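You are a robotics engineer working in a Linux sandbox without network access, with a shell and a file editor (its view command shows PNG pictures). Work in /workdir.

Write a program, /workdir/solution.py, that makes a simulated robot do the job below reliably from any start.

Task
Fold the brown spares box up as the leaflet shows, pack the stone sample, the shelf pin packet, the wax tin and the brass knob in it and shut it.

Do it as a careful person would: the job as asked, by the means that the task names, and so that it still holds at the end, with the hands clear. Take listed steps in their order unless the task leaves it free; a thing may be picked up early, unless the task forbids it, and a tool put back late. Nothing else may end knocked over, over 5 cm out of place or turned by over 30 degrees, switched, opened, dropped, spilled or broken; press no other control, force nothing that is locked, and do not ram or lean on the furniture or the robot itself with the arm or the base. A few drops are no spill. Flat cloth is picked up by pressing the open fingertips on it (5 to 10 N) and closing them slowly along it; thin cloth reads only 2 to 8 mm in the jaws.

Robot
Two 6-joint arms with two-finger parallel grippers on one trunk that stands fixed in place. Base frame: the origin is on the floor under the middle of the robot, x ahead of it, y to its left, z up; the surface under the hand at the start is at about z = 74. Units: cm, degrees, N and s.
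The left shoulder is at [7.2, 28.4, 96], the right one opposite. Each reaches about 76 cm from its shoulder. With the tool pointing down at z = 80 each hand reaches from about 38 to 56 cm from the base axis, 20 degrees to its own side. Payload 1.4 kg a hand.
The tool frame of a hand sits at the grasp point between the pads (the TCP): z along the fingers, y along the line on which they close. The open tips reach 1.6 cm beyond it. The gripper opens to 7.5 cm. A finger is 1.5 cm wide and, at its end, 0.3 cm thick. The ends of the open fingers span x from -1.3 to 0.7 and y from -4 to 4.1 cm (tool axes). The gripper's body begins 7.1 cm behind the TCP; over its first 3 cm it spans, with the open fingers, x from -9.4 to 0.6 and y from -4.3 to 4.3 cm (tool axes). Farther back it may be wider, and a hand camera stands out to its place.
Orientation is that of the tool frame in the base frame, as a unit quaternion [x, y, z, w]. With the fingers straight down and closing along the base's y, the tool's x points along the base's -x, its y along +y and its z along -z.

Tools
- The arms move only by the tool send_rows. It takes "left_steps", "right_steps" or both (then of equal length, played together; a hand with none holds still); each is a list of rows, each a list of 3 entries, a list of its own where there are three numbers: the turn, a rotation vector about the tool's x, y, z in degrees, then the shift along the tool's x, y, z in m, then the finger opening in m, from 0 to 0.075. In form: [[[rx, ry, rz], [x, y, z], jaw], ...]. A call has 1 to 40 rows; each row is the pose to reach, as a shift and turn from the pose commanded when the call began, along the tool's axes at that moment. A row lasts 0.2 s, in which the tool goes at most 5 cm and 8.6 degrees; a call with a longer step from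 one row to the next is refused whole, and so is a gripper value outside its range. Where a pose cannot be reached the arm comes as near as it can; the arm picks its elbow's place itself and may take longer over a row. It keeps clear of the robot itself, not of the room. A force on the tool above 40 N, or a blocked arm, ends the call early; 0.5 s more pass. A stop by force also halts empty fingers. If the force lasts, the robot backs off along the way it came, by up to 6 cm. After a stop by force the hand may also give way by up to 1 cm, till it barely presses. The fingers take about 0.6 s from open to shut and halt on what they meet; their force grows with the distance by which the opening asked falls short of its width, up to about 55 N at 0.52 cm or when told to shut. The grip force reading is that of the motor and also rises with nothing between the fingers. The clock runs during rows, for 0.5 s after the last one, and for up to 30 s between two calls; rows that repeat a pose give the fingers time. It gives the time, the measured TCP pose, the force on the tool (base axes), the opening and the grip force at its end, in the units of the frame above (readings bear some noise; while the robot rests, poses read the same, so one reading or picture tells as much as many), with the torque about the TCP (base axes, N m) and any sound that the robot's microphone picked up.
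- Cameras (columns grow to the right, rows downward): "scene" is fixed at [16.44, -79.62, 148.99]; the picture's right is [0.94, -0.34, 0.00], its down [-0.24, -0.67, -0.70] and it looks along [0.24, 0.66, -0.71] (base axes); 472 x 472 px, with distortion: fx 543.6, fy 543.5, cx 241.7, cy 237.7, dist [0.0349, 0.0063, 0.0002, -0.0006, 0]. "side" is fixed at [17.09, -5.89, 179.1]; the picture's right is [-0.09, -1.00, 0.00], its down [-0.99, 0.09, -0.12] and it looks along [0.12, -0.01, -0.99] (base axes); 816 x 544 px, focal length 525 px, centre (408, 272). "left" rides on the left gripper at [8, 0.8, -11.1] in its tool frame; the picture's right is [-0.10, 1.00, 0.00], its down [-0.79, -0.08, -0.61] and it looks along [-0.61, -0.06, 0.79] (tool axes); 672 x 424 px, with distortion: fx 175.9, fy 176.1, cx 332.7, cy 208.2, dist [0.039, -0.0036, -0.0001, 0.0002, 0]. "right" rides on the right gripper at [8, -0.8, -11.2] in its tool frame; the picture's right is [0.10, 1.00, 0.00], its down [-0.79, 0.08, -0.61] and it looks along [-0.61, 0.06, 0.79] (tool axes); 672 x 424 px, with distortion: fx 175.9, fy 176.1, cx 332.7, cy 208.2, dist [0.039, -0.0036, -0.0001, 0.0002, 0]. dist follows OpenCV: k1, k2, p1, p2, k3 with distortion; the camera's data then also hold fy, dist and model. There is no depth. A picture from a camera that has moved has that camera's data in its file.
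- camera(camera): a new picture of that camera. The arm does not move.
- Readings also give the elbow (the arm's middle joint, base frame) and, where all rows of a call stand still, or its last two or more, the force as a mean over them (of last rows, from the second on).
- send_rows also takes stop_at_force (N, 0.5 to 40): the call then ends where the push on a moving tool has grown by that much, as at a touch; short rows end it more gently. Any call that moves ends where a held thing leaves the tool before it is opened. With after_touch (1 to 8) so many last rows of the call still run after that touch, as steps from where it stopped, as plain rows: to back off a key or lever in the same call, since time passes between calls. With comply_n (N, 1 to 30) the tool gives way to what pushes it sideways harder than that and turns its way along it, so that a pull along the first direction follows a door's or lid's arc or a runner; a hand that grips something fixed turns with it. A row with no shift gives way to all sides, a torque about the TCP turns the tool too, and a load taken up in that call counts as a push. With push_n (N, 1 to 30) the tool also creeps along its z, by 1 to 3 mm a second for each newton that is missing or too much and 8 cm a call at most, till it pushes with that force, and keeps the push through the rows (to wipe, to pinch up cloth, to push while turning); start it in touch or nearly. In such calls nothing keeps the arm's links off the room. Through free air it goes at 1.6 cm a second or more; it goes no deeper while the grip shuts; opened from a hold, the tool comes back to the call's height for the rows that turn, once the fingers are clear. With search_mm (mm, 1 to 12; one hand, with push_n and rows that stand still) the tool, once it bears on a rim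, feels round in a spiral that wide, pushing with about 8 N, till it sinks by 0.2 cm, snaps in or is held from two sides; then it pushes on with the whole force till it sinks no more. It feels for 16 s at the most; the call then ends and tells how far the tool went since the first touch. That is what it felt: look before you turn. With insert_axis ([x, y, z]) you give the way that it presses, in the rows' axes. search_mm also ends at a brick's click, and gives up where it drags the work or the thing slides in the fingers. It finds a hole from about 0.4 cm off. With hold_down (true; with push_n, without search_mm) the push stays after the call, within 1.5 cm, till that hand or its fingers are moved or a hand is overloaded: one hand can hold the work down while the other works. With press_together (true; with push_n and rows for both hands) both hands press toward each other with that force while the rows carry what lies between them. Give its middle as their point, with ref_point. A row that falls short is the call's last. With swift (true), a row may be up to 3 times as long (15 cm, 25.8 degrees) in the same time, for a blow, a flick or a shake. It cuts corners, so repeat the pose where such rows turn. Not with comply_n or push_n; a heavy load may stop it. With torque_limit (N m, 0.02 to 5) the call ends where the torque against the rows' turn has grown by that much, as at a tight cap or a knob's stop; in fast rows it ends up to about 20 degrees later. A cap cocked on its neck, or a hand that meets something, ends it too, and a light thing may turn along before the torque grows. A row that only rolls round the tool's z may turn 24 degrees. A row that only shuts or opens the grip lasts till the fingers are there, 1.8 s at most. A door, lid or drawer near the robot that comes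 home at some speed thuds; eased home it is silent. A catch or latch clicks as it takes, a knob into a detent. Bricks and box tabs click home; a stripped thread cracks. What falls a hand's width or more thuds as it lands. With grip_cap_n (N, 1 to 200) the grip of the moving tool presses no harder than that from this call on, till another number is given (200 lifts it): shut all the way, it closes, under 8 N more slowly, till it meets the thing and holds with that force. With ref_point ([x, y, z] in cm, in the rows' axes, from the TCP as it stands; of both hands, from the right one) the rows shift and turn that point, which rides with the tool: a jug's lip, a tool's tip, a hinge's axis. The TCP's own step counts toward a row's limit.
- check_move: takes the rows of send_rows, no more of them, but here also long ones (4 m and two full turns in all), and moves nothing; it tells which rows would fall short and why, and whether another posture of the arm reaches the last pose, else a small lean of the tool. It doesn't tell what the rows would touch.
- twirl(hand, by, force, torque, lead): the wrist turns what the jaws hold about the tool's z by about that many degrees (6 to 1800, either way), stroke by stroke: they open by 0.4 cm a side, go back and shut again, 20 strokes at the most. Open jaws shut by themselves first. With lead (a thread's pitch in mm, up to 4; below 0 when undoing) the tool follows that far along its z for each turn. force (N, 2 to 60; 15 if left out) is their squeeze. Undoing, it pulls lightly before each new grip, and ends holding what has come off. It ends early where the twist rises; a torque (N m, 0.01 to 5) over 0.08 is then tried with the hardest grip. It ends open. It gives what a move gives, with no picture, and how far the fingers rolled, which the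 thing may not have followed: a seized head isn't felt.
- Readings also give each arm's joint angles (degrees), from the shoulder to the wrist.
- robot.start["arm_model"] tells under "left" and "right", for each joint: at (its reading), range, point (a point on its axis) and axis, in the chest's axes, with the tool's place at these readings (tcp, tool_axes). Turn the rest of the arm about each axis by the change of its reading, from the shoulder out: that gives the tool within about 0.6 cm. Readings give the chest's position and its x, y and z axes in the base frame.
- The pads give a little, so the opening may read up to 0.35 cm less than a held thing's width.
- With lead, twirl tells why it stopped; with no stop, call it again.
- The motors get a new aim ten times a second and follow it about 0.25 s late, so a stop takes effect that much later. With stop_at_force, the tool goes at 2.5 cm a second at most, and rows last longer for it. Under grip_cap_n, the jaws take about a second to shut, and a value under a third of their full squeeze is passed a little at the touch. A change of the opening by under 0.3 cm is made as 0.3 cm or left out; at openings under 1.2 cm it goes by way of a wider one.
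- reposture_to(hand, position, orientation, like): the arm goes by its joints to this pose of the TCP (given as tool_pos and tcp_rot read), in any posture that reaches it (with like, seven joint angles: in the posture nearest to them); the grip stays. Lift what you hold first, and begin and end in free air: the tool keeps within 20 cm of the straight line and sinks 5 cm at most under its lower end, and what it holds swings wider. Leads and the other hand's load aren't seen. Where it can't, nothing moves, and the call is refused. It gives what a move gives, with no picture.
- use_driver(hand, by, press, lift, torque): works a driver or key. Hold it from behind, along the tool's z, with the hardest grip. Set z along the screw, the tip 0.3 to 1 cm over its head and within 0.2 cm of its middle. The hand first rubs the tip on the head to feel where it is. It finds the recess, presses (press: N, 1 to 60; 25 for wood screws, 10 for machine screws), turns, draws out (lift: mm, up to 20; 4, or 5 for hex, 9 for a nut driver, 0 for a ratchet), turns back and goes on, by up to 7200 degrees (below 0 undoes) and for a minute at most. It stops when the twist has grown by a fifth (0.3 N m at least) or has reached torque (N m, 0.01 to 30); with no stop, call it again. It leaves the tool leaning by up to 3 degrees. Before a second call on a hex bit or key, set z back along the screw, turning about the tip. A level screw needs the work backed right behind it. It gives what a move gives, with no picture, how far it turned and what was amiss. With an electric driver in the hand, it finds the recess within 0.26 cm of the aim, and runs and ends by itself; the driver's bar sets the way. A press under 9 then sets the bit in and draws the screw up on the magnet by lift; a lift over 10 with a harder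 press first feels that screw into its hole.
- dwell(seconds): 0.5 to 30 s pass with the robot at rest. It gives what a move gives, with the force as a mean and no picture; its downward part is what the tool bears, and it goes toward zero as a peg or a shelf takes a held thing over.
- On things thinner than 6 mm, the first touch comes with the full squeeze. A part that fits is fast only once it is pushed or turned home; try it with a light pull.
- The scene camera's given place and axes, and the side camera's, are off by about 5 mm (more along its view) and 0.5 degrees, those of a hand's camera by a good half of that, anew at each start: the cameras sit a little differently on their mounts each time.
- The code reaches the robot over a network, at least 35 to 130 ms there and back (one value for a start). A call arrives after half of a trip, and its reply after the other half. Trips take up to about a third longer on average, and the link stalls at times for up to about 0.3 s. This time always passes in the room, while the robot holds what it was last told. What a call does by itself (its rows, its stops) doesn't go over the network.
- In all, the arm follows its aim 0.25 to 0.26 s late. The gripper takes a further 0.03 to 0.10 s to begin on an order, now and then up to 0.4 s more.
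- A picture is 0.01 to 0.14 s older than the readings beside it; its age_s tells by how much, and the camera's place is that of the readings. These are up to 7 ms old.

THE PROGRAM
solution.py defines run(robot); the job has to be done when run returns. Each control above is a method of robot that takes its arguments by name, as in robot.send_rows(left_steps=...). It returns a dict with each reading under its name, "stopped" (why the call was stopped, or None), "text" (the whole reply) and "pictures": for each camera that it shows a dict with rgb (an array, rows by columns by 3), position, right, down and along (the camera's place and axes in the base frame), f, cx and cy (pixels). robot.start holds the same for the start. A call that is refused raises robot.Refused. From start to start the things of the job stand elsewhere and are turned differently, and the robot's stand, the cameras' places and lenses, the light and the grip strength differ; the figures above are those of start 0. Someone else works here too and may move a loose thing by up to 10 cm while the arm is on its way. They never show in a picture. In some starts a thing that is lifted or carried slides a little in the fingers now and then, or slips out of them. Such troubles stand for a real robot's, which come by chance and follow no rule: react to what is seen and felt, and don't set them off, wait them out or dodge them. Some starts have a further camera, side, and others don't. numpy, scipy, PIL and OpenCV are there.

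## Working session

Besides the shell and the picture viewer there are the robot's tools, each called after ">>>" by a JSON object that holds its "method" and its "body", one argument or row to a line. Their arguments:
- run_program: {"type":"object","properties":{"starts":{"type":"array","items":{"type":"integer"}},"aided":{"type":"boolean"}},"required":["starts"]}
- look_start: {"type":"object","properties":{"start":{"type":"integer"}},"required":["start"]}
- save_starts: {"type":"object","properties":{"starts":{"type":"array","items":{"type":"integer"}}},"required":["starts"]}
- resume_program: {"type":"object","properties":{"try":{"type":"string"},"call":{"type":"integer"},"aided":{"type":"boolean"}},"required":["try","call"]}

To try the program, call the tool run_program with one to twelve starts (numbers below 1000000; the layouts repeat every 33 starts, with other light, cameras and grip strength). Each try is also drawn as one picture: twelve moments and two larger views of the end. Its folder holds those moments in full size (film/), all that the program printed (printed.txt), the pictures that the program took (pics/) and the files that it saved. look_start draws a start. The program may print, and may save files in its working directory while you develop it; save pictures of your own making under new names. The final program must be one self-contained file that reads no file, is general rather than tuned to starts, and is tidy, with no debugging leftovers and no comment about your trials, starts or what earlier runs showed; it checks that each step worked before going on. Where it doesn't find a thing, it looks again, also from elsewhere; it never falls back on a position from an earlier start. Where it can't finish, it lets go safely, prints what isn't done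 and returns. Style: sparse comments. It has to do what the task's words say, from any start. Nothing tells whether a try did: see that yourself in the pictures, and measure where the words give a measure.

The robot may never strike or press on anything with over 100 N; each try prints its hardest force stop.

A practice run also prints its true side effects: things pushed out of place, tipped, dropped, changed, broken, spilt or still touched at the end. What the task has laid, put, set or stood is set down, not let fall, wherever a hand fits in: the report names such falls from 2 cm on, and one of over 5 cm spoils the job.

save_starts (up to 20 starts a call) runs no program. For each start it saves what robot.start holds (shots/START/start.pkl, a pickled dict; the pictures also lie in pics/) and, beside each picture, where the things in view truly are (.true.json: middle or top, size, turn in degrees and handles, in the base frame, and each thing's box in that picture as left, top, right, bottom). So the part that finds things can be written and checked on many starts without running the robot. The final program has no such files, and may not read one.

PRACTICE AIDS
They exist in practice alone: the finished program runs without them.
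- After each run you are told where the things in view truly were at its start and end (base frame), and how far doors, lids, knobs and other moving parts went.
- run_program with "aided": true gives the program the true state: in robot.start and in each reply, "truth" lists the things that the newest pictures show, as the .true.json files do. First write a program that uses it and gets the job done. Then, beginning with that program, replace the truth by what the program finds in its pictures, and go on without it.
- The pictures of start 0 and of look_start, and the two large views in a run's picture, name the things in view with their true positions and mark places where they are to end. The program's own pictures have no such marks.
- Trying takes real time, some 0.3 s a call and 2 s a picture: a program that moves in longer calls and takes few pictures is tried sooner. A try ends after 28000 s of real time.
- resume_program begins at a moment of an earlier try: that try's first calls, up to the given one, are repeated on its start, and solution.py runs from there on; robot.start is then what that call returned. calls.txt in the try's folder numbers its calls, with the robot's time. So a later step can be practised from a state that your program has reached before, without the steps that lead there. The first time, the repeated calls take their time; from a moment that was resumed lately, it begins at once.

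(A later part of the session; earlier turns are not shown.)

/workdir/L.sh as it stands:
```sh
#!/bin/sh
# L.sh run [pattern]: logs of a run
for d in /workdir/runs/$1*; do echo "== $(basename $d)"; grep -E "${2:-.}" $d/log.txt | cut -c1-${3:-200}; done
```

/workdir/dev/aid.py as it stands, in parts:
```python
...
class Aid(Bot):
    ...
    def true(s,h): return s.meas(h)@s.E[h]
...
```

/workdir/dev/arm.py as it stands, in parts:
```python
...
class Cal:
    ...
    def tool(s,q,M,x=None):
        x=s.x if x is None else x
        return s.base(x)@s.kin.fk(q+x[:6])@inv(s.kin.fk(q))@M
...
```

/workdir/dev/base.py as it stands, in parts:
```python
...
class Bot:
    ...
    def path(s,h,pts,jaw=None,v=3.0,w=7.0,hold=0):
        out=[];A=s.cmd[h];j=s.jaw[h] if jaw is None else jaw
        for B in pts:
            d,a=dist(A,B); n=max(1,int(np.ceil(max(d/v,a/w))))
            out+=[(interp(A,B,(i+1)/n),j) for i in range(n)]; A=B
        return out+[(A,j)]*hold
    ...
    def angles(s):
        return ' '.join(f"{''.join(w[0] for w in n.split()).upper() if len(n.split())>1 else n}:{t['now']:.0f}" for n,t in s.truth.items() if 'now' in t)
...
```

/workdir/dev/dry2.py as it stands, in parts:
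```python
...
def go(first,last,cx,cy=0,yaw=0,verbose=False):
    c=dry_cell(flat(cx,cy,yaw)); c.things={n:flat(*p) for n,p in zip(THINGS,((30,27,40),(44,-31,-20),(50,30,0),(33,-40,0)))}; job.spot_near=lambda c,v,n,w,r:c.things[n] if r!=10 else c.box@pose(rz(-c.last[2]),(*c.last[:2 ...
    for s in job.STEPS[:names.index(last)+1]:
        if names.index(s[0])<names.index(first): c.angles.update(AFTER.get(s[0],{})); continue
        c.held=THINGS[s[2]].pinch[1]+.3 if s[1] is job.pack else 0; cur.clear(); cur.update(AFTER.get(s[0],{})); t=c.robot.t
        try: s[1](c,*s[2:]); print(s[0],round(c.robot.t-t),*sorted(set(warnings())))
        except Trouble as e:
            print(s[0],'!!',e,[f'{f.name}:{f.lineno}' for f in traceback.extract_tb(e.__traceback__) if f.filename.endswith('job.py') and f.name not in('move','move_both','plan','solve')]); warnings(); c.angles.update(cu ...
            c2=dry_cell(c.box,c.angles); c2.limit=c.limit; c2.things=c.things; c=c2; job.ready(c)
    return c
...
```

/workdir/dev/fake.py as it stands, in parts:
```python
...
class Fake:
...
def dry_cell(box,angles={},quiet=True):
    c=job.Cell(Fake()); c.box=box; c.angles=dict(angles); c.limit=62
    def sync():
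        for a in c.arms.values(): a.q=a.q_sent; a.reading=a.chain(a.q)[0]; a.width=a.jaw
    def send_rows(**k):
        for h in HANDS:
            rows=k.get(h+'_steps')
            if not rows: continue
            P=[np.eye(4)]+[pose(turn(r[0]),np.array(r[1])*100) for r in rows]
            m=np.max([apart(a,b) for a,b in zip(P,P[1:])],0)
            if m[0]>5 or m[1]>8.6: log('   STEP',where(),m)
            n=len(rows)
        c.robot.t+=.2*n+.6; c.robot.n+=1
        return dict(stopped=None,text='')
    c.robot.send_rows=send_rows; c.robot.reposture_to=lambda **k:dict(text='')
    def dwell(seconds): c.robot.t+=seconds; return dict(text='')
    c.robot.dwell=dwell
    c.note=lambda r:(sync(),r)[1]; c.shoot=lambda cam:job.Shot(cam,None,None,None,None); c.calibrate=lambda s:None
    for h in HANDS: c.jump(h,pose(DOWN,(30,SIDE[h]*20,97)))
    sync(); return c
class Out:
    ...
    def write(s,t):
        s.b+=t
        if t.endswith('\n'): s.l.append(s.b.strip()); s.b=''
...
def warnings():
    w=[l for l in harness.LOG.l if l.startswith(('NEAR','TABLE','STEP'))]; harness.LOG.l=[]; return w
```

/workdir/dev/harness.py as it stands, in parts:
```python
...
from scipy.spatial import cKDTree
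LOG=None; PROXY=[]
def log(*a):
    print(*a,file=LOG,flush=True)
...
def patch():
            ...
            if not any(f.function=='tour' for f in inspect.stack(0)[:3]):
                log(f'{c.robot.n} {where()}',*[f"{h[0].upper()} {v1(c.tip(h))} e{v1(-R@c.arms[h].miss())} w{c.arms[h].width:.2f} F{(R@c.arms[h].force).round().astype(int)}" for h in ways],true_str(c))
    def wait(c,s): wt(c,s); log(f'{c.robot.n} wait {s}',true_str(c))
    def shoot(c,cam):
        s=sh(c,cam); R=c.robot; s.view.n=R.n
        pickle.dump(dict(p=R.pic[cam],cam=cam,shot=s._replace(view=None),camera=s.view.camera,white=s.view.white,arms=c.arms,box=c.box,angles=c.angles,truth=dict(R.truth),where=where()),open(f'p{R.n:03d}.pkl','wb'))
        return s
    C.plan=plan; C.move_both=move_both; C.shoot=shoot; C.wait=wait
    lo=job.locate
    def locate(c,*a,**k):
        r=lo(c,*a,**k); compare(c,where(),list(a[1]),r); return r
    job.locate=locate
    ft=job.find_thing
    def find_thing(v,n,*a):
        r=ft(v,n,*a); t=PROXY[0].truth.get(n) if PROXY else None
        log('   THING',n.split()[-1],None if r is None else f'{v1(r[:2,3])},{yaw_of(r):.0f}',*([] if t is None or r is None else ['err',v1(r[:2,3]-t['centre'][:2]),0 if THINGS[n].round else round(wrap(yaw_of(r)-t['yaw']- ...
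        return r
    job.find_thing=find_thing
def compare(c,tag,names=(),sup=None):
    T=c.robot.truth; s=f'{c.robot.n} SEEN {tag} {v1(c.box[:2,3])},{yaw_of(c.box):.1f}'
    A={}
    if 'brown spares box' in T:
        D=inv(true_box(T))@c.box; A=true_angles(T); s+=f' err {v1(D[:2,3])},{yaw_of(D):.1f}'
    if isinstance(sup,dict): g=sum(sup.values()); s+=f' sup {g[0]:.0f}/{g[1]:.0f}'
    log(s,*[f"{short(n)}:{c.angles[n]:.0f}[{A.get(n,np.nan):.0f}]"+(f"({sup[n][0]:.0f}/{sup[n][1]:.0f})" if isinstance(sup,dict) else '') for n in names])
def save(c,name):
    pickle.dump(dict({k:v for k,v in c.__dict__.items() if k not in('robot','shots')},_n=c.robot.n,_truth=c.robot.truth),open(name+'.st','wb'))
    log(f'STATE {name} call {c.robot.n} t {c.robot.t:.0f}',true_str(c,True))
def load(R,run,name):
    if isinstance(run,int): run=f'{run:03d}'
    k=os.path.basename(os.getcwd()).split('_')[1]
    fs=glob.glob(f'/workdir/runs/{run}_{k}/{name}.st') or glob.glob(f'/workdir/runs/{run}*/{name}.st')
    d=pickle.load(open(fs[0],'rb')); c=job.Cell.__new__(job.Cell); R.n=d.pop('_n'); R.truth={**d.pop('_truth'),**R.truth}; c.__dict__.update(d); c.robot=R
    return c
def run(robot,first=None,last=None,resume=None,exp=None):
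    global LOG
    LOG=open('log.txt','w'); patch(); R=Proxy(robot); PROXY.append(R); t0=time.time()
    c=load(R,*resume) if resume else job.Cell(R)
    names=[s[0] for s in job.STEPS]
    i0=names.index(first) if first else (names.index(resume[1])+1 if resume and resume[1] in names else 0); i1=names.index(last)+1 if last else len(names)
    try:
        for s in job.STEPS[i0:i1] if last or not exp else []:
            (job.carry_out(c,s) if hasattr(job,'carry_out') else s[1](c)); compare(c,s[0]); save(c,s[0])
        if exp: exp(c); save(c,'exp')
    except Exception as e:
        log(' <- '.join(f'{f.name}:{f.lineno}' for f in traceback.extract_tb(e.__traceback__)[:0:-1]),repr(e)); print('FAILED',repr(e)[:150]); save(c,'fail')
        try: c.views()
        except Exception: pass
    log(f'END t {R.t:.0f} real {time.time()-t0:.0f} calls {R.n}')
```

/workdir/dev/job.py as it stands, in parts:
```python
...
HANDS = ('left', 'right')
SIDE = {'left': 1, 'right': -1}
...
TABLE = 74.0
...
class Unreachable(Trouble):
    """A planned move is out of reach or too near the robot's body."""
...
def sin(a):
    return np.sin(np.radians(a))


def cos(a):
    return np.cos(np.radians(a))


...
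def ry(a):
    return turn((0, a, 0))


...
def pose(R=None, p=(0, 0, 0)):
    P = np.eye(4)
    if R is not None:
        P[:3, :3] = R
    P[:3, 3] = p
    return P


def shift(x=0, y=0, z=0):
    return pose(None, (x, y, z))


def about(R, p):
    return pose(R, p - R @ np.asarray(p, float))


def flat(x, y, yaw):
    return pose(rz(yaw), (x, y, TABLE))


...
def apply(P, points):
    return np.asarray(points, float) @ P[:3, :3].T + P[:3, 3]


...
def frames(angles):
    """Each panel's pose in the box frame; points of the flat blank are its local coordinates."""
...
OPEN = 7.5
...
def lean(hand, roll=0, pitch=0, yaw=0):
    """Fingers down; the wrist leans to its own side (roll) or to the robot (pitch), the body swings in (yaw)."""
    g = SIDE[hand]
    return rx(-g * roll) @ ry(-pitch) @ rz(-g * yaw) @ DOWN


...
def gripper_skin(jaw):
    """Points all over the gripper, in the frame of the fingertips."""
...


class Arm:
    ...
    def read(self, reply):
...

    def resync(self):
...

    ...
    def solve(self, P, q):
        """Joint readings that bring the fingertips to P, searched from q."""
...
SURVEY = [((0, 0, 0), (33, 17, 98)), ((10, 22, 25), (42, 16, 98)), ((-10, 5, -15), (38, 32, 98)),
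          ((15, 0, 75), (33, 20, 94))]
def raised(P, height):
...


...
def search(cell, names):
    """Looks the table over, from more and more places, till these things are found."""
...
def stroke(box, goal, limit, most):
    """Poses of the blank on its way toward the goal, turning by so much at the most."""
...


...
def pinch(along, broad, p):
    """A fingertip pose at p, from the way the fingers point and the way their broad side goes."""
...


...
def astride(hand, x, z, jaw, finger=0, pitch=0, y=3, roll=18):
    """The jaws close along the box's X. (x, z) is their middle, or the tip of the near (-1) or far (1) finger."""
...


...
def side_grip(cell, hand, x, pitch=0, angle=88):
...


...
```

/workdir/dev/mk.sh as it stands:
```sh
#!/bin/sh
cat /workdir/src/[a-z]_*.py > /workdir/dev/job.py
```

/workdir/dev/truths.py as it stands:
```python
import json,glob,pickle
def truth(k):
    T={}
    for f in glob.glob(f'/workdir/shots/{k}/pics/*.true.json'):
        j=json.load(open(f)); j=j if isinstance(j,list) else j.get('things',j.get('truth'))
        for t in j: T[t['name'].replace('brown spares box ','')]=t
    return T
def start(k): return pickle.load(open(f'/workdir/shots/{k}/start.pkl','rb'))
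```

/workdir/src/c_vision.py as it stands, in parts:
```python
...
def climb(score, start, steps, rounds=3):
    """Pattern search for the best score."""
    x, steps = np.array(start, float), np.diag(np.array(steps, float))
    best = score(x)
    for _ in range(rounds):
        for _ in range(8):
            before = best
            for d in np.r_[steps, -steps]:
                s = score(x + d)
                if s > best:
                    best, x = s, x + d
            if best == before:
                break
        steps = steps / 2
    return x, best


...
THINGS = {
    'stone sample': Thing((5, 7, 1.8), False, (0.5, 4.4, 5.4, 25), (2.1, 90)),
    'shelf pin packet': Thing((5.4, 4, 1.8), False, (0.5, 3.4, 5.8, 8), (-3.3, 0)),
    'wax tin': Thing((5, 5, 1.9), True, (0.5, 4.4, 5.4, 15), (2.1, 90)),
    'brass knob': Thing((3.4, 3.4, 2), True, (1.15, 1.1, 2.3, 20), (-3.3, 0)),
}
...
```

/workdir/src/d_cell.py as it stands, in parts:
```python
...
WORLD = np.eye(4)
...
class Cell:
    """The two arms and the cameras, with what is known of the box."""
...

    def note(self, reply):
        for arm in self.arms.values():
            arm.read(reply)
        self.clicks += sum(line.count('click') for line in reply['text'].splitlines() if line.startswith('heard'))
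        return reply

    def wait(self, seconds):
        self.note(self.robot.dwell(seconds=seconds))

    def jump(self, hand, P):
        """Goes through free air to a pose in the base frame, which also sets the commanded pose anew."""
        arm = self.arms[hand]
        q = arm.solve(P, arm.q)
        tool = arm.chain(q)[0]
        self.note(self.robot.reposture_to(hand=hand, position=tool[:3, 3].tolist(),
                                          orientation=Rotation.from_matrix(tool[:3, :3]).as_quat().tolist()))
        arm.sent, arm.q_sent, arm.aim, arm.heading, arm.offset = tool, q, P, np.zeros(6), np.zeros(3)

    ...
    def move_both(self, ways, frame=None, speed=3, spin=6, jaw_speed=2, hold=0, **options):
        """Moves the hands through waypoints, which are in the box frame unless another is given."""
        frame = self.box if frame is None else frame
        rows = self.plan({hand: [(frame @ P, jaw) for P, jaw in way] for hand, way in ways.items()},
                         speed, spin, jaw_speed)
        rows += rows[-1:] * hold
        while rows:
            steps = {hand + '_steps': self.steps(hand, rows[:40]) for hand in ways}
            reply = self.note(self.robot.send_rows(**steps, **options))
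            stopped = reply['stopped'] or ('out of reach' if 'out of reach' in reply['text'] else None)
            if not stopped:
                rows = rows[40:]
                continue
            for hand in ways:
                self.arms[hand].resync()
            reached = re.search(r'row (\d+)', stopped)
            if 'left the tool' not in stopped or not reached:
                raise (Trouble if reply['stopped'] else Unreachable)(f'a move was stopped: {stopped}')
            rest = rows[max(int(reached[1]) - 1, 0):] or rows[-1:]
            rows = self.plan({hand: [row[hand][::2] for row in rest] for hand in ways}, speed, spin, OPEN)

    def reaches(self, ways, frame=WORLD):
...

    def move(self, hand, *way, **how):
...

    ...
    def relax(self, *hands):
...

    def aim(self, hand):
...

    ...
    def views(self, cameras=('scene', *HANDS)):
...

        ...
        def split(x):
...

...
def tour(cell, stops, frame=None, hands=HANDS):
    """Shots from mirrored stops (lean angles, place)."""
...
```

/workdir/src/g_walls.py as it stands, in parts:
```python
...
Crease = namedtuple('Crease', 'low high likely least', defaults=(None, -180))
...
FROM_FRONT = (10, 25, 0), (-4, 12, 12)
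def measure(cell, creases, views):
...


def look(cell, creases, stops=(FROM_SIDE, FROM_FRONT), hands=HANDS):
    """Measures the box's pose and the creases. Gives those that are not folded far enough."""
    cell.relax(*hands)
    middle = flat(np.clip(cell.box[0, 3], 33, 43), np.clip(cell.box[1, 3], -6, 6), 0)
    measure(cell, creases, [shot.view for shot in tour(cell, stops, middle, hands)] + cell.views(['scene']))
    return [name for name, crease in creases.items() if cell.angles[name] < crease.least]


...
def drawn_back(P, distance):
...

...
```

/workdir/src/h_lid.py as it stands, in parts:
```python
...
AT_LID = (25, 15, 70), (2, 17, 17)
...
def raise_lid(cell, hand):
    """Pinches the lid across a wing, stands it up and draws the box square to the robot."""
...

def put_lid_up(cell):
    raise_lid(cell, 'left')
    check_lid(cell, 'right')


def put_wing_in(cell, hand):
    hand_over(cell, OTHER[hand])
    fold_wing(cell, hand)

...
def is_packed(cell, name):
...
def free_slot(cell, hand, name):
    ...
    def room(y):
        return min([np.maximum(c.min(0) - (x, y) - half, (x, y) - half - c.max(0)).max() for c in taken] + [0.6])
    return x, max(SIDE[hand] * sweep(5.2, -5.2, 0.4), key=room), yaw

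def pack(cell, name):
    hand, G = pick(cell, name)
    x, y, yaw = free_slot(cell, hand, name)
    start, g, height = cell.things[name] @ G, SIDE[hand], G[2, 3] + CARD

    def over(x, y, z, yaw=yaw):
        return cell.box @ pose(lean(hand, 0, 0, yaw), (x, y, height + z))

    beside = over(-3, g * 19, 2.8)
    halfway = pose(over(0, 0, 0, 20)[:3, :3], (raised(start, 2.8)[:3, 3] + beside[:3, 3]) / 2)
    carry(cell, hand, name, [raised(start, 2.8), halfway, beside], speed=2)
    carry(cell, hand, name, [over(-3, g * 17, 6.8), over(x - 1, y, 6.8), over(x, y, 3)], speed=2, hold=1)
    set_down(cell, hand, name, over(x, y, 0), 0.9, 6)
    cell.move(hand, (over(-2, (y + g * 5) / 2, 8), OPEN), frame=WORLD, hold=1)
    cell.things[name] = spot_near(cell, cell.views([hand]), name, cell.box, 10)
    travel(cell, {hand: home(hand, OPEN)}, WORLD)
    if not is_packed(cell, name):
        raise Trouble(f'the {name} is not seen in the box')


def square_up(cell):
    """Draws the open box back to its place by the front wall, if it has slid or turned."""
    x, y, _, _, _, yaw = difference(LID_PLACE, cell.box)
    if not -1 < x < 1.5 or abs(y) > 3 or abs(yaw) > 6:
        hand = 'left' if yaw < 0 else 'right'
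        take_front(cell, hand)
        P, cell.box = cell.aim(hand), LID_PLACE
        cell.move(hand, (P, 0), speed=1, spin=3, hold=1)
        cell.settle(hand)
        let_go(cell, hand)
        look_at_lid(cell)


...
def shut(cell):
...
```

```bash
cd /workdir; cat > src/z_run.py <<'E'


# ---------------------------------------------------------------- the job

Step = namedtuple('Step', 'title tries action arguments')
STEPS = [Step(title, tries, action, arguments) for title, tries, action, *arguments in (
    ('find the flat box', 2, survey),
    ('clear the table round it', 4, clear_table),
    ('lay it out', 2, lay_out),
    ('measure it', 2, close_look),
    ('fold the right side up', 1, put_side_up, 'right'),
    ('fold the left side up', 1, put_side_up, 'left'),
    ('fold the left ears in', 1, put_ears_in, 'left'),
    ('fold the right ears in', 1, put_ears_in, 'right'),
    ('crease the front wall', 1, start_front),
    ('crease the inner wall', 1, start_inner),
    ('put the front wall up and latch the inner wall', 1, put_front_up),
    ('crease the back wall', 1, start_back),
    ('put the back wall up', 3, put_lid_up),
    ('fold the left wing', 1, put_wing_in, 'left'),
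    ('fold the right wing', 1, put_wing_in, 'right'),
    ('fold the flap', 1, put_flap_in),
    *[(f'pack the {name}', 4, pack, name) for name in THINGS],
    ('shut the lid', 1, shut))]


def release(cell, hand):
    """Opens the fingers, after lowering a thing that they hold till it rests."""
    arm = cell.arms[hand]
    arm.resync()
    if arm.jaw == 0 and arm.width > 1:
        with suppress(Trouble):
            cell.move(hand, (raised(arm.aim, TABLE + 1 - arm.aim[2, 3]), 0), frame=WORLD, speed=0.5, stop_at_force=8)
    cell.move(hand, (arm.aim, min(arm.width + 2.5, OPEN)), frame=WORLD, jaw_speed=0.7, hold=1, grip_cap_n=200)


def retreat(cell, hand):
    P, g = cell.arms[hand].aim, SIDE[hand]
    rest = pose(lean(hand, 10, 0, 45), (33, g * 27, TABLE + 18))
    ways = [[(Q, None) for Q in (out, shift(0, g * aside, max(0, TABLE + top - out[2, 3])) @ out, rest)]
            for top, aside in ((14, 3), (9, 6), (0, 0)) for out in [drawn_back(P, d) for d in (8, 5, 2, 0)]]
    way = next((way for way in ways if cell.reaches({hand: way})), None)
    if way:
        cell.move(hand, *way, frame=WORLD, speed=2)
    cell.jump(hand, rest)


def withdraw(cell):
    """Lets go and brings both hands clear of the box."""
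    cell.relax(*HANDS)
    for action in release, retreat:
        for hand in sorted(HANDS, key=lambda h: -cell.arms[h].aim[2, 3]):
            with suppress(Trouble):
                action(cell, hand)


def carry_out(cell, step):
    for tries_left in reversed(range(step.tries)):
        try:
            return step.action(cell, *step.arguments)
        except Trouble as trouble:
            print(f'{step.title}: {trouble}')
            withdraw(cell)
            if not tries_left:
                raise


def run(robot):
    cell = Cell(robot)
    for k, step in enumerate(STEPS):
        try:
            carry_out(cell, step)
        except Trouble:
            print('Not done: ' + '; '.join(step.title for step in STEPS[k:]) + '.')
            return
    withdraw(cell)
    print('The box is folded, packed and shut.')
E
python3 - <<'E'
import re
def sub(p,a,b,n=1):
    s=open(p).read(); assert a in s,(p,a); open(p,'w').write(s.replace(a,b,n))
sub('src/d_cell.py','''    def note(self, reply):
        for arm''','''    def call(self, control, **arguments):
        try:
            reply = getattr(self.robot, control)(**arguments)
        except self.robot.Refused as refusal:
            for arm in self.arms.values():
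                arm.resync()
            raise Unreachable(f'{control} was refused: {refusal}') from None
        for arm''')
sub('src/d_cell.py',"self.note(self.robot.dwell(seconds=seconds))","self.call('dwell', seconds=seconds)")
sub('src/d_cell.py','''self.note(self.robot.reposture_to(hand=hand, position=tool[:3, 3].tolist(),
                                          orientation=Rotation.from_matrix(tool[:3, :3]).as_quat().tolist()))''','''self.call('reposture_to', hand=hand, position=tool[:3, 3].tolist(),
                  orientation=Rotation.from_matrix(tool[:3, :3]).as_quat().tolist())''')
sub('src/d_cell.py',"reply = self.note(self.robot.send_rows(**steps, **options))","reply = self.call('send_rows', **steps, **options)")
sub('src/c_vision.py',"(1.15, 1.1, 2.3, 20)","(1.15, 1.1, 3.6, 20)")
sub('src/f_blank.py',"for _ in range(8):\n        x, y","for _ in range(10):\n        x, y")
sub('src/g_walls.py','''    measure(cell, creases, [shot.view for shot in tour(cell, stops, middle, hands)] + cell.views(['scene']))
''','''    views = [shot.view for shot in tour(cell, stops, middle, hands)] + cell.views(['scene'])
    try:
        measure(cell, creases, views)
    except Trouble:
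        measure(cell, creases, [shot.view for shot in tour(cell, SURVEY, WORLD, hands)] + cell.views(['scene']))
''')
sub('src/h_lid.py','''def pack(cell, name):
    hand, G''','''def pack(cell, name):
    if cell.things[name] is None:
        search(cell, [name])
        if is_packed(cell, name):
            return
    hand, G''')
sub('src/h_lid.py','''def put_lid_up(cell):
    raise_lid(cell, 'left')
''','''def put_lid_up(cell):
    try:
        raise_lid(cell, 'left')
    except Trouble:
        withdraw(cell)
        look(cell, {'back': Crease(0, 80), 'lid': Crease(-8, 30)}, [AT_LID, FROM_FRONT])
        raise
''')
sub('src/h_lid.py',"if not -1 < x < 1.5 or abs(y) > 3 or abs(yaw) > 6:","if (not -1.2 < x < 1.5 or abs(y) > 3 or abs(yaw) > 6) and cell.angles['back'] < 60:")
# harness
sub('dev/harness.py',"names=[s[0] for s in job.STEPS]","names=LABELS")
sub('dev/harness.py',"LOG=None;","LABELS='survey clear lay close sideR sideL earsL earsR tip crease roll back up wingL wingR flap stone pin wax brass shut'.split()\nLOG=None;")
sub('dev/harness.py','''for s in job.STEPS[i0:i1] if last or not exp else []:
            (job.carry_out(c,s) if hasattr(job,'carry_out') else s[1](c)); compare(c,s[0]); save(c,s[0])''','''for n,s in list(zip(names,job.STEPS))[i0:i1] if last or not exp else []:
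            job.carry_out(c,s); compare(c,n); save(c,n)''')
sub('dev/harness.py',"print('FAILED',repr(e)[:150])","print('FAILED',repr(e)[:60])")
sub('dev/harness.py',"    lo=job.locate\n","    job.print=lambda *a:log('TROUBLE',*a)\n    lo=job.locate\n")
sub('dev/fake.py',"c.note=lambda r:(sync(),r)[1];","c.call=lambda n,**k:(getattr(c.robot,n)(**k),sync())[0];")
sub('dev/dry2.py',"names=[s[0] for s in job.STEPS]\n    for s in job.STEPS[:names.index(last)+1]:","names=LABELS\n    for s in [(n,t.action,*t.arguments) for n,t in zip(names,job.STEPS)][:names.index(last)+1]:")
E
./S.sh ""; sed -i 's/robot,)/robot)/' solution.py; cat solution.py; cd dev; python3 dry2.py sideR shut 39; nproc; free -g | head -2
```

```text
import sys
sys.path.insert(0,'/workdir/dev')
import harness

def run(robot): harness.run(robot)
sideR 39 TABLE fold_side:1346 -1.4
sideL 37 TABLE fold_side:1346 -1.4
earsL 57
earsR 57
tip 24
crease 41 NEAR crease_top:1425 2.4 NEAR crease_top:1427 2.1
roll 70 NEAR roll_inner:1440 2.2
back 33
up 16
wingL 27
wingR 27
flap 38
slot ('left', 'stone sample') [ 2.1  5.2 90. ]
stone 27
slot ('right', 'shelf pin packet') [-3.3 -5.2  0. ]
pin 23
slot ('left', 'wax tin') [ 2.1 -0.8 90. ]
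wax 25
slot ('right', 'brass knob') [-3.3  0.8  0. ]
brass 23
shut 48
2
               total        used        free      shared  buff/cache   available
Mem:               3           0           3           0           0           3
```

```bash
cd /workdir; python3 - <<'E'
def sub(p,a,b,n=1):
    s=open(p).read(); assert a in s,(p,a); open(p,'w').write(s.replace(a,b,n))
sub('src/h_lid.py',"return min([np.maximum(c.min(0) - (x, y) - half, (x, y) - half - c.max(0)).max() for c in taken] + [0.6])","return sum(min(0.6, np.maximum(c.min(0) - (x, y) - half, (x, y) - half - c.max(0)).max()) for c in taken)")
E
dev/mk.sh; cd dev; python3 dry2.py stone brass 38.3 | grep slot
```

```text
slot ('left', 'stone sample') [ 2.1  5.2 90. ]
slot ('right', 'shelf pin packet') [-3.3 -5.2  0. ]
slot ('left', 'wax tin') [ 2.1 -1.6 90. ]
slot ('right', 'brass knob') [-3.3  0.8  0. ]
```

>>> {"method": "run_program", "body": {
  "starts": [2,3],
  "aided": true
}}

```text
start 2: the program ran to its end; ended at 446 s after 248 calls; force stops 0; side effects: none; picture: runs/057_start2/film.png
truly, at the start (base frame, cm): brown spares box middle [33.7, -2.0, 74.1], turned -67.0 degrees; stone sample middle [24.9, 32.1, 74.9], turned -149.0 degrees; brown spares box inside top [33.8, -1.9, 74.2], turned -67.0 degrees; shelf pin packet middle [33.9, 22.7, 74.9], turned -46.0 degrees; wax tin middle [45.9, -25.1, 74.9], turned -108.0 degrees; brass knob middle [25.8, -20.3, 75.0], turned -27.0 degrees; brown spares box right front ear middle [29.7, -17.4, 74.1], turned to -0.0 degrees (shut 90.0, open 0.0); brown spares box right side middle [38.6, -13.7, 74.1], turned to -0.0 degrees (shut 90.0, open 0.0); brown spares box front wall middle [24.9, -5.7, 74.1], turned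 to 0.0 degrees (shut 90.0, open 0.0); brown spares box left side middle [28.8, 9.7, 74.1], turned to 0.0 degrees (shut 90.0, open 0.0); brown spares box wall top middle [22.3, -6.8, 74.1], turned to -0.0 degrees (shut 90.0, open 0.0); brown spares box left front ear middle [19.9, 6.0, 74.1], turned to 0.0 degrees (shut 90.0, open 0.0); brown spares box inner wall middle [19.7, -7.9, 74.1], turned to -0.0 degrees (shut 90.0, open 0.0); brown spares box left back ear middle [37.6, 13.4, 74.1], turned to 0.0 degrees (shut 90.0, open 0.0); brown spares box right back ear middle [47.4, -10.0, 74.1], turned to 0.0 degrees (shut 90.0, open 0.0); brown spares box back wall middle [42.6, 1.7, 74.1], turned to -0.0 degrees (shut 90.0, open 0.0)
truly, at the end (base frame, cm): brown spares box middle [38.8, -0.1, 74.1], turned -89.0 degrees; stone sample middle [24.9, 32.1, 74.9], turned -149.0 degrees; brown spares box inside top [38.9, -0.1, 74.2], turned -89.0 degrees; shelf pin packet middle [38.6, 29.6, 74.9], turned -1.0 degrees; wax tin middle [39.2, -29.9, 74.9], turned -122.0 degrees; brass knob middle [28.6, -25.9, 75.0], turned -51.0 degrees; brown spares box right front ear middle [29.5, -11.3, 76.6], turned to -13.3 degrees (shut 90.0, open 0.0); brown spares box left front ear middle [29.0, 10.6, 76.6], turned to -12.3 degrees (shut 90.0, open 0.0); brown spares box left side middle [38.6, 10.2, 76.7], turned to 85.5 degrees (shut 90.0, open 0.0); brown spares box right side middle [39.1, -10.4, 76.7], turned to 84.0 degrees (shut 90.0, open 0.0); brown spares box right back ear middle [48.5, -10.8, 76.6], turned to -13.3 degrees (shut 90.0, open 0.0); brown spares box left back ear middle [45.6, 7.6, 76.9], turned to 84.6 degrees (shut 90.0, open 0.0); brown spares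 box front wall middle [29.3, -0.3, 74.1], turned to 0.0 degrees (shut 90.0, open 0.0); brown spares box wall top middle [26.4, -0.4, 74.1], turned to -0.0 degrees (shut 90.0, open 0.0); brown spares box left lid wing middle [57.7, 12.1, 74.1], turned to 0.0 degrees (shut 90.0, open 0.0); brown spares box inner wall middle [23.6, -0.4, 74.1], turned to -0.0 degrees (shut 90.0, open 0.0)
truly, parts that move: brown spares box right front ear turns from 90 (shut) to 0 (open) degrees: -0 at the start, -30.7 to -0 on the way, -13.3 at the end; brown spares box right side turns from 90 (shut) to 0 (open) degrees: -0 at the start, -0.1 to 150.8 on the way, 84 at the end; brown spares box front wall turns from 90 (shut) to 0 (open) degrees: 0 at the start, 0 to 0 on the way, 0 at the end; brown spares box left side turns from 90 (shut) to 0 (open) degrees: 0 at the start, -0.1 to 150.4 on the way, 85.5 at the end; brown spares box wall top turns from 90 (shut) to 0 (open) degrees: -0 at the start, -0 to -0 on the way, -0 at the end; brown spares box left front ear turns from 90 (shut) to 0 (open) degrees: 0 at the start, -28.6 to 0 on the way, -12.3 at the end; brown spares box inner wall turns from 90 (shut) to 0 (open) degrees: -0 at the start, -0 to -0 on the way, -0 at the end; brown spares box left back ear turns from 90 (shut) to 0 (open) degrees: 0 at the start, -28.6 to 146.4 on the way, 84.6 at the end
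FAILED Trouble('the left front ear does not stay folded')

start 3: the program ran to its end; ended at 898 s after 486 calls; force stops 0; side effects: none; picture: runs/057_start3/film.png
truly, at the start (base frame, cm): brown spares box middle [38.6, 6.3, 74.1], turned -104.0 degrees; stone sample middle [30.1, 42.1, 74.9], turned -121.0 degrees; brown spares box inside top [38.8, 6.2, 74.2], turned -104.0 degrees; shelf pin packet middle [40.6, 33.7, 74.9], turned -18.0 degrees; wax tin middle [29.2, -24.7, 74.9], turned 9.0 degrees; brass knob middle [40.8, -20.0, 75.0], turned -154.0 degrees; brown spares box right side middle [35.5, -6.1, 74.1], turned to 0.0 degrees (shut 90.0, open 0.0); brown spares box left front ear middle [32.4, 20.9, 74.1], turned to -0.0 degrees (shut 90.0, open 0.0); brown spares box right front ear middle [26.2, -3.7, 74.1], turned to -0.0 degrees (shut 90.0, open 0.0); brown spares box left side middle [41.8, 18.6, 74.1], turned to 0.0 degrees (shut 90.0, open 0.0); brown spares box right back ear middle [44.8, -8.3, 74.1], turned to 0.0 degrees (shut 90.0, open 0.0); brown spares box front wall middle [29.4, 8.6, 74.1], turned to -0.0 degrees (shut 90.0, open 0.0); brown spares box wall top middle [26.6, 9.3, 74.1], turned to -0.0 degrees (shut 90.0, open 0.0); brown spares box left back ear middle [51.0, 16.2, 74.1], turned to 0.0 degrees (shut 90.0, open 0.0); brown spares box back wall middle [47.9, 3.9, 74.1], turned to -0.0 degrees (shut 90.0, open 0.0); brown spares box inner wall middle [23.9, 10.0, 74.1], turned to -0.0 degrees (shut 90.0, open 0.0)
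truly, at the end (base frame, cm): brown spares box middle [40.1, -0.5, 74.1], turned -91.0 degrees; stone sample middle [42.2, 5.1, 75.1], turned 178.0 degrees; brown spares box inside top [40.2, -0.5, 74.2], turned -91.0 degrees; shelf pin packet middle [36.9, 4.8, 75.1], turned -91.0 degrees; wax tin middle [42.3, -5.9, 75.1], turned 78.0 degrees; brown spares box left lid wing middle [40.4, 9.0, 77.0], turned to 95.7 degrees (shut 90.0, open 0.0); brown spares box right lid wing middle [40.1, -10.1, 77.0], turned to 96.1 degrees (shut 90.0, open 0.0); brown spares box left side middle [40.3, 9.6, 76.7], turned to 89.4 degrees (shut 90.0, open 0.0); brown spares box right side middle [40.0, -10.7, 76.7], turned to 89.4 degrees (shut 90.0, open 0.0); brown spares box left front ear middle [33.5, 6.8, 76.7], turned to 89.6 degrees (shut 90.0, open 0.0); brown spares box right front ear middle [33.3, -7.6, 76.7], turned to 89.6 degrees (shut 90.0, open 0.0); brown spares box wall top middle [33.4, -0.4, 79.3], turned to 89.2 degrees (shut 90.0, open 0.0); brown spares box lid middle [40.5, -0.5, 79.0], turned to 92.7 degrees (shut 90.0, open 0.0); brown spares box right back ear middle [46.7, -8.0, 76.7], turned to 89.6 degrees (shut 90.0, open 0.0); brown spares box left back ear middle [47.0, 6.7, 76.7], turned to 89.6 degrees (shut 90.0, open 0.0); brown spares box inner wall middle [33.7, -0.4, 76.7], turned to 90.0 degrees (shut 90.0, open 0.0)
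truly, parts that move: brown spares box right side turns from 90 (shut) to 0 (open) degrees: 0 at the start, 0 to 150.6 on the way, 89.4 at the end; brown spares box left front ear turns from 90 (shut) to 0 (open) degrees: -0 at the start, -58.8 to 145.3 on the way, 89.6 at the end; brown spares box right front ear turns from 90 (shut) to 0 (open) degrees: -0 at the start, -29.6 to 150.7 on the way, 89.6 at the end; brown spares box left side turns from 90 (shut) to 0 (open) degrees: 0 at the start, 0 to 157.4 on the way, 89.4 at the end; brown spares box right back ear turns from 90 (shut) to 0 (open) degrees: 0 at the start, -29.5 to 145.5 on the way, 89.6 at the end; brown spares box front wall turns from 90 (shut) to 0 (open) degrees: -0 at the start, -0 to 90.4 on the way, 89.5 at the end; brown spares box wall top turns from 90 (shut) to 0 (open) degrees: -0 at the start, -0 to 135.9 on the way, 89.2 at the end; brown spares box left back ear turns from 90 (shut) to 0 (open) degrees: 0 at the start, -58.7 to 146.9 on the way, 89.6 at the end
```

```bash
cd /workdir; ./L.sh 05[78] 'STATE|TROUBLE|>>|END|<-' 150
```

```text
== 057_start2
STATE survey call 16 t 13 | 33.7,-2.0,23 
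STATE clear call 56 t 79 | 33.7,-2.0,23 
STATE lay call 83 t 125 | 38.6,0.3,3 
STATE close call 103 t 149 | 38.6,0.3,3 
STATE sideR call 120 t 191 | 38.6,0.2,3 RFE:-13 RS:88 RBE:-13
STATE sideL call 137 t 231 | 38.5,-0.2,3 RFE:-13 RS:88 LS:88 LFE:-12 LBE:-12 RBE:-13
TROUBLE the left hand would meet the robot at [28.  10.4 81.2]
TROUBLE the left hand would meet the robot at [28.2 10.8 81.2]
TROUBLE the left hand would meet the robot at [28.2 10.7 81.2]
TROUBLE the left hand would meet the robot at [28.4 10.8 81.2]
TROUBLE the left hand would meet the robot at [28.5 10.7 79.2]
TROUBLE fold the left ears in: the left front ear does not stay folded
fold_till:1487 <- put_ears_in:1498 <- carry_out:1856 Trouble('the left front ear does not stay folded')
STATE fail call 245 t 446 | 38.8,-0.1,1 RFE:-13 RS:84 LS:86 LFE:-12 LBE:85 RBE:-13
END t 446 real 624 calls 248
== 057_start3
STATE survey call 16 t 12 | 38.6,6.3,-14 
STATE clear call 48 t 61 | 38.6,6.3,-14 
STATE lay call 57 t 75 | 39.3,1.0,-4 
STATE close call 77 t 98 | 39.3,1.0,-4 
STATE sideR call 94 t 139 | 39.3,1.0,-4 RS:88 RFE:-13 RBE:-13
STATE sideL call 111 t 178 | 39.2,1.6,-4 RS:88 LFE:-30 RFE:-13 LS:92 RBE:-13 LBE:-30
STATE earsL call 137 t 250 | 39.4,1.5,-5 RS:88 LFE:85 RFE:-13 LS:86 RBE:-13 LBE:85
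TROUBLE the right hand would meet the robot at [28.1 -8.3 79.2]
TROUBLE the right hand would meet the robot at [28.2 -8.7 79.2]
TROUBLE the right hand would meet the robot at [28.4 -8.6 77.2]
   >> left hand out of reach, approached as far as the arm can: row 2 (row 2: the arm would meet the other arm; short by 0.4 cm and 0.0 degrees)
TROUBLE a move was stopped: out of reach
STATE earsR call 229 t 435 | 39.8,0.2,-4 RS:86 LFE:85 RFE:88 LS:88 RBE:84 LBE:85
STATE tip call 243 t 462 | 40.2,-0.6,-1 RS:85 LFE:84 RFE:87 LS:87 RBE:84 front:22 LBE:85
STATE crease call 265 t 508 | 40.2,-0.3,-1 RS:88 LFE:85 RFE:88 LS:85 RBE:84 front:23 top:79 LBE:85 inner:3
   >> heard: click, click
STATE roll call 311 t 582 | 40.1,-0.1,-1 RS:89 LFE:90 RFE:90 LS:90 RBE:84 front:90 top:88 LBE:85 inner:91
STATE back call 328 t 617 | 38.4,-4.0,36 RS:89 LFE:90 RFE:90 LS:89 RBE:85 front:90 top:88 LBE:85 back:32 inner:91
STATE up call 338 t 637 | 34.8,-0.4,0 t1 RS:89 LFE:90 RFE:90 LS:89 RBE:89 front:90 top:88 LBE:89 back:81 inner:91 lid:8
STATE wingL call 353 t 665 | 35.5,-0.5,-2 RS:89 LFE:90 RFE:90 LS:89 RBE:89 front:90 top:88 LBE:89 back:81 inner:91 LW:96 lid:9
STATE wingR call 368 t 694 | 36.2,-0.5,-1 RS:89 LFE:90 RFE:90 LS:89 RBE:89 front:90 top:88 LBE:89 back:81 inner:91 RW:96 LW:96 lid:9
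STATE flap call 390 t 736 | 40.1,-0.6,-1 RS:89 LFE:90 RFE:90 LS:89 RBE:86 front:90 top:89 LBE:86 back:61 inner:90 RW:96 LW:96 lid:30 flap:64
STATE stone call 405 t 766 | 40.1,-0.6,-1 RS:89 LFE:90 RFE:90 LS:89 RBE:86 front:90 top:89 LBE:86 back:39 inner:90 RW:96 LW:96 lid:30 flap:64
STATE pin call 420 t 794 | 40.1,-0.6,-1 RS:89 LFE:90 RFE:90 LS:89 RBE:86 front:90 top:89 LBE:86 back:39 inner:90 RW:96 LW:96 lid:30 flap:64
STATE wax call 435 t 820 | 40.1,-0.6,-1 RS:89 LFE:90 RFE:90 LS:89 RBE:86 front:90 top:89 LBE:86 back:39 inner:90 RW:96 LW:96 lid:30 flap:64
STATE brass call 450 t 845 | 40.1,-0.6,-1 RS:89 LFE:90 RFE:90 LS:89 RBE:86 front:90 top:89 LBE:86 back:39 inner:90 RW:96 LW:96 lid:30 flap:64
STATE shut call 486 t 898 | 40.1,-0.5,-1 RS:89 LFE:90 RFE:90 LS:89 RBE:90 front:90 top:89 LBE:90 back:90 inner:90 RW:96 LW:96 lid:93 flap:88
END t 898 real 1570 calls 486
```

```bash
cd /workdir; ./L.sh 057 'SEEN (survey|lay|close|sideR|sideL|earsL|earsR|tip|crease|roll|back|up|flap|shut) ' 100; python3 - <<'E'
import json,glob,pickle,sys
sys.path.insert(0,'dev')
import harness
f=sorted(glob.glob('shots/2/pics/*.true.json'))
print({t['name'] for g in f for t in (lambda d:d if isinstance(d,list) else d.get('things',d))(json.load(open(g))) if 'box' not in t['name']})
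for k in (2,3): print(pickle.load(open(f'runs/057_start{k}/close.st','rb'))['limit'])
E
sed -n '/^def leaflet_foot/,/^def /p' src/c_vision.py; cd dev; for cx in 38.5 38 37.5 37; do echo cx $cx; python3 dry2.py earsL back $cx | cut -c1-150 | grep '!!\|meet\|reach' | sort | uniq -c; done
```

```text
== 057_start2
16 SEEN survey 33.0,-2.0,22.6 err -0.7,0.3,-0.4
83 SEEN lay 37.9,0.3,2.8 err -0.7,-0.0,-0.2
103 SEEN close 37.9,0.2,2.8 err -0.8,-0.1,-0.2
120 SEEN sideR 37.9,0.1,2.7 err -0.7,-0.1,-0.3
137 SEEN sideL 37.9,-0.3,2.9 err -0.6,-0.1,-0.1
== 057_start3
16 SEEN survey 37.2,6.7,-13.6 err -1.4,0.0,0.4
57 SEEN lay 38.0,1.5,-3.5 err -1.4,0.4,0.5
77 SEEN close 38.0,1.4,-3.6 err -1.3,0.4,0.4
94 SEEN sideR 38.0,1.5,-3.6 err -1.3,0.4,0.4
111 SEEN sideL 38.0,2.0,-3.8 err -1.2,0.3,0.2
137 SEEN earsL 38.2,2.0,-4.4 err -1.2,0.4,0.6
229 SEEN earsR 38.6,0.7,-3.1 err -1.2,0.4,0.9
243 SEEN tip 39.0,-0.1,-0.1 err -1.2,0.5,0.9
265 SEEN crease 39.0,0.2,-0.5 err -1.2,0.5,0.5
311 SEEN roll 38.9,0.4,-0.9 err -1.2,0.4,0.1
328 SEEN back 37.2,-3.7,36.9 err -0.8,0.9,0.9
338 SEEN up 33.7,-0.1,0.3 err -1.1,0.3,0.3
390 SEEN flap 39.0,-0.1,-0.5 err -1.1,0.4,0.5
486 SEEN shut 39.0,-0.1,-0.4 err -1.1,0.4,0.6
{'shelf pin packet', 'brass knob', 'stone sample', 'wax tin'}
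68.21185478002234
68.21050192743853
def leaflet_foot(views, beyond):
    """The x at which the free table ends ahead of the robot; it is known to be free up to beyond."""
    grid = table_grid((beyond, 90), (-14, 14), 0.25)
    known = sum(view.from_above(view.known, grid) for view in views).sum(0)
    other = sum(view.from_above(view.known * ramp(view.cues[..., 1], -0.01, -0.06), grid) for view in views).sum(0)
    ends = (other > 0.3 * known) | (known < 20)
    lasting = np.convolve(ends, np.ones(6), 'valid') == 6
    return grid[0, lasting.argmax() if lasting.any() else -1, 0]
cx 38.5
cx 38
cx 37.5
cx 37
```

```bash
cd /workdir/dev; sed -i "s/l.startswith(('NEAR','TABLE','STEP'))/l.startswith(('NEAR','TABLE','STEP','TROUBLE'))/" fake.py; for cx in 38.5 38 37.5 37 36; do echo cx $cx; python3 dry2.py earsL back $cx | cut -c1-170 | grep 'TROUB' ; done; ls /workdir/shots/0/pics | head; python3 - <<'E'
import cv2,numpy as np
ims=[cv2.resize(cv2.imread(f'/workdir/shots/{k}/pics/000_scene.png'),(472,472)) for k in (0,24,2)]
cv2.imwrite('/workdir/v/a.png',np.hstack(ims))
E
```

```text
cx 38.5
earsL 50 TROUBLE the left hand would meet the robot at [29.1 10.9 79.2]
earsR 46 TROUBLE the right hand would meet the robot at [ 29.1 -10.9  79.2]
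cx 38
earsL 50 TROUBLE the left hand would meet the robot at [28.6 11.1 81.2]
earsR 46 TROUBLE the right hand would meet the robot at [ 28.6 -11.1  81.2]
back 16 TROUBLE the left hand would meet the robot at [34.4 10.7 82.4]
cx 37.5
earsL 50 TROUBLE the left hand would meet the robot at [28.1 11.1 81.2]
earsR 46 TROUBLE the right hand would meet the robot at [ 28.1 -11.1  81.2]
crease 25 TROUBLE the left hand would meet the robot at [23.5  0.  78.5]
back 16 TROUBLE the left hand would meet the robot at [33.9 10.7 82.4]
cx 37
earsL 50 TROUBLE the left hand would meet the robot at [27.6 11.1 81.2]
earsR 46 TROUBLE the right hand would meet the robot at [ 27.6 -11.1  81.2]
crease 25 TROUBLE the left hand would meet the robot at [23.   0.  80.8]
back 16 TROUBLE the left hand would meet the robot at [33.4 10.7 82.4]
cx 36
earsL 46 TROUBLE the left hand would meet the robot at [26.6 11.2 83.2]
earsR 41 TROUBLE the right hand would meet the robot at [ 26.6 -11.2  83.2]
crease 25 TROUBLE the left hand would meet the robot at [22.   0.  80.8]
back 16 TROUBLE the left hand would meet the robot at [32.4 11.  83.3]
000_left.json
000_left.png
000_left.true.json
000_right.json
000_right.png
000_right.true.json
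000_scene.json
000_scene.png
000_scene.true.json
000_side.json
```

View /workdir/v/a.png

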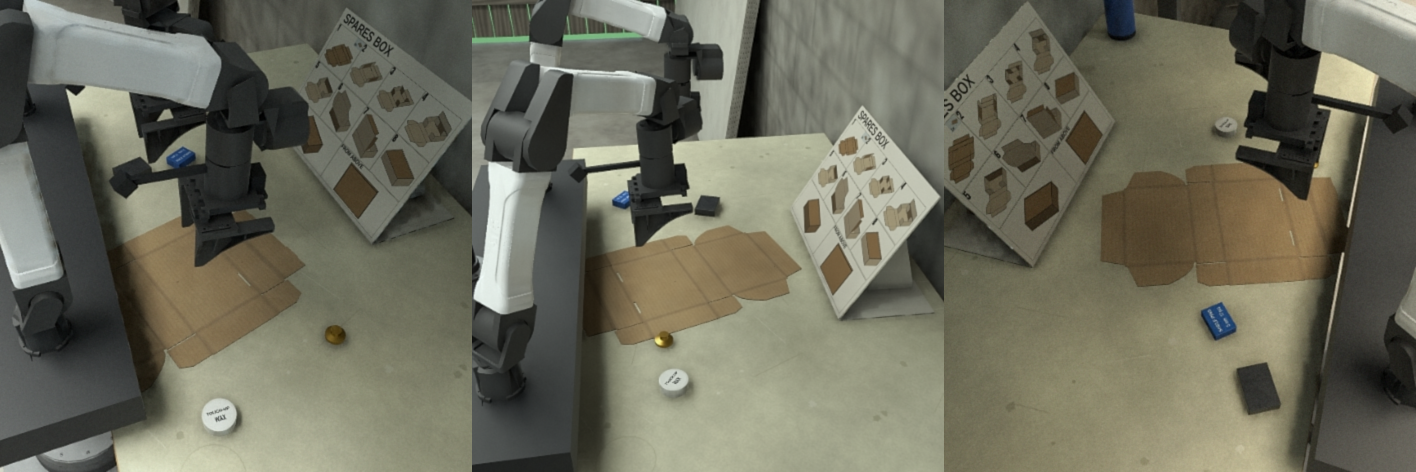

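```bash
cd /workdir/dev; cat > t20.py <<'E'
from fake import *
from job import *
c=dry_cell(flat(38,0,0))
def mincx(hand,poses,yaw=0):
    ok=[]
    for cx in np.arange(32,43,.25):
        q=c.arms[hand].q_sent
        try:
            for P in poses: q=c.arms[hand].solve(flat(cx,0,yaw)@P,q)
            ok.append(cx)
        except Unreachable: pass
    return (ok[0],ok[-1]) if ok else None
for ph in 0,8,15,22:
  for start in 20,28,36:
    G=pinch((-sin(ph),-cos(ph),0),(-1,0,0),(-9.4,13.3,.08))
    grip=lambda a:frames({'left side':86,'left front ear':a})['left front ear']@G
    ar=pose(grip(start)[:3,:3],grip(-13)[:3,3])
    P=[drawn_back(grip(90),8),drawn_back(ar,6),drawn_back(ar,3),ar]+[grip(a) for a in range(start,150,10)]
    print('ear',ph,start,[mincx('left',P,y) for y in (-4,0,4)])
for pitch in 0,-6,-12,-18:
    P=[astride('left',-18.3,z,7.4,-1,pitch,0,33)[0] for z in (9,6,4,2.3)]
    print('crease',pitch,[mincx('left',P,y) for y in (-4,0,4)])
for x,p in (2,52),(3,52),(2,47),(3,47),(2,30):
    G=side_grip(c,'left',x,p,88); print('back',x,p,[mincx('left',[drawn_back(G,8),drawn_back(G,4),G],y) for y in (-4,0,4)])
E
python3 t20.py
```

```text
(no output)
```

```bash
cd /workdir/dev; sed -i 's/^from job import \*/from job import *\nfrom builtins import print/' t20.py; python3 t20.py | sed 's/np.float64//g'
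```

```text
ear 0 20 [None, ((38.75), (39.75)), ((39.75), (42.75))]
ear 0 28 [((38.0), (41.5)), ((38.75), (42.75)), ((39.5), (42.75))]
ear 0 36 [((38.0), (42.75)), ((38.5), (42.75)), ((39.25), (42.75))]
ear 8 20 [None, None, ((38.75), (39.5))]
ear 8 28 [None, ((38.0), (41.25)), ((38.75), (42.75))]
ear 8 36 [((37.0), (42.75)), ((37.75), (42.75)), ((38.5), (42.75))]
ear 15 20 [None, None, None]
ear 15 28 [None, None, ((37.75), (41.5))]
ear 15 36 [((36.25), (37.75)), ((37.0), (42.75)), ((37.75), (42.75))]
ear 22 20 [None, None, None]
ear 22 28 [None, None, None]
ear 22 36 [None, ((36.0), (37.25)), ((36.75), (42.75))]
crease 0 [((38.75), (42.75)), ((38.5), (42.75)), ((38.5), (42.75))]
crease -6 [((37.75), (42.75)), ((37.75), (42.75)), ((38.0), (42.75))]
crease -12 [((37.0), (42.75)), ((37.25), (42.75)), ((37.25), (42.75))]
crease -18 [((36.25), (42.75)), ((36.5), (42.75)), ((36.5), (42.75))]
back 2 52 [((38.25), (42.75)), ((39.0), (42.75)), ((39.75), (42.75))]
back 3 52 [((37.25), (42.75)), ((38.0), (42.75)), ((38.75), (42.75))]
back 2 47 [((37.75), (42.75)), ((38.5), (42.75)), ((39.0), (42.75))]
back 3 47 [((36.75), (42.75)), ((37.5), (42.75)), ((38.0), (42.75))]
back 2 30 [((32.0), (42.75)), ((32.25), (42.75)), ((33.0), (42.75))]
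```

```bash
cd /workdir/dev; cat > t21.py <<'E'
from fake import *
from job import *
from builtins import print
c=dry_cell(flat(38,0,0)); A=c.arms['left']
def ok(poses):
    q=A.q_sent; m=99
    try:
        for P in poses: q=A.solve(P,q); m=min(m,np.minimum(q-A.limits[:,0],A.limits[:,1]-q).min())
    except Unreachable: return None
    return m
for x,p in (2,30),(3,30),(3,35),(4,35),(4,40):
    G=side_grip(c,'left',x,p,88)
    lo=[next((cx for cx in np.arange(30,40,.25) if ok([flat(cx,0,y)@P for P in [drawn_back(G,8),drawn_back(G,4),G]])),None) for y in (-3,0,3)]
    res=[]
    for cx,cy,yaw in (33,-4,37),(34,-5,45),(36,-6,52),(34,-3,52),(36,-4,60):
        path=stroke(flat(32.5,0,0),flat(cx,cy,yaw),62.5,60)
        s=ok([P@G for P in path]); top=None
        for a in range(50,100,3):
            if ok([P@G for P in path]+[path[-1]@shift(z=.7)@about(ry(b),(6.95,0,0))@G for b in range(2,a+1,6)]+[path[-1]@shift(z=.7)@about(ry(a),(6.95,0,0))@G]): top=a
            else: break
        low=apply(shift(z=.7)@about(ry(top or 0),(6.95,0,0))@G,gripper_skin(0))[:,2].min()
        res.append((s and round(s),top,round(low,1)))
    print(x,p,lo,res)
E
python3 t21.py | sed 's/np.float64//g'
```

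```text
2 30 [(31.75), (32.25), (32.75)] [(None, None, (2.9)), (None, None, (2.9)), (None, None, (2.9)), (None, None, (2.9)), (None, None, (2.9))]
3 30 [(30.75), (31.25), (31.75)] [(None, None, (2.9)), (None, None, (2.9)), (None, None, (2.9)), (None, None, (2.9)), (None, None, (2.9))]
3 35 [(32.25), (32.75), (33.5)] [(None, None, (2.9)), (None, None, (2.9)), (None, None, (2.9)), (None, None, (2.9)), (None, None, (2.9))]
4 35 [(31.25), (31.75), (32.5)] [(None, None, (2.9)), (None, None, (2.9)), (None, None, (2.9)), (None, None, (2.9)), (None, None, (2.9))]
4 40 [(33.75), (34.5), (35.0)] [(None, None, (2.8)), (None, None, (2.8)), (None, None, (2.8)), (None, None, (2.8)), (None, None, (2.8))]
```

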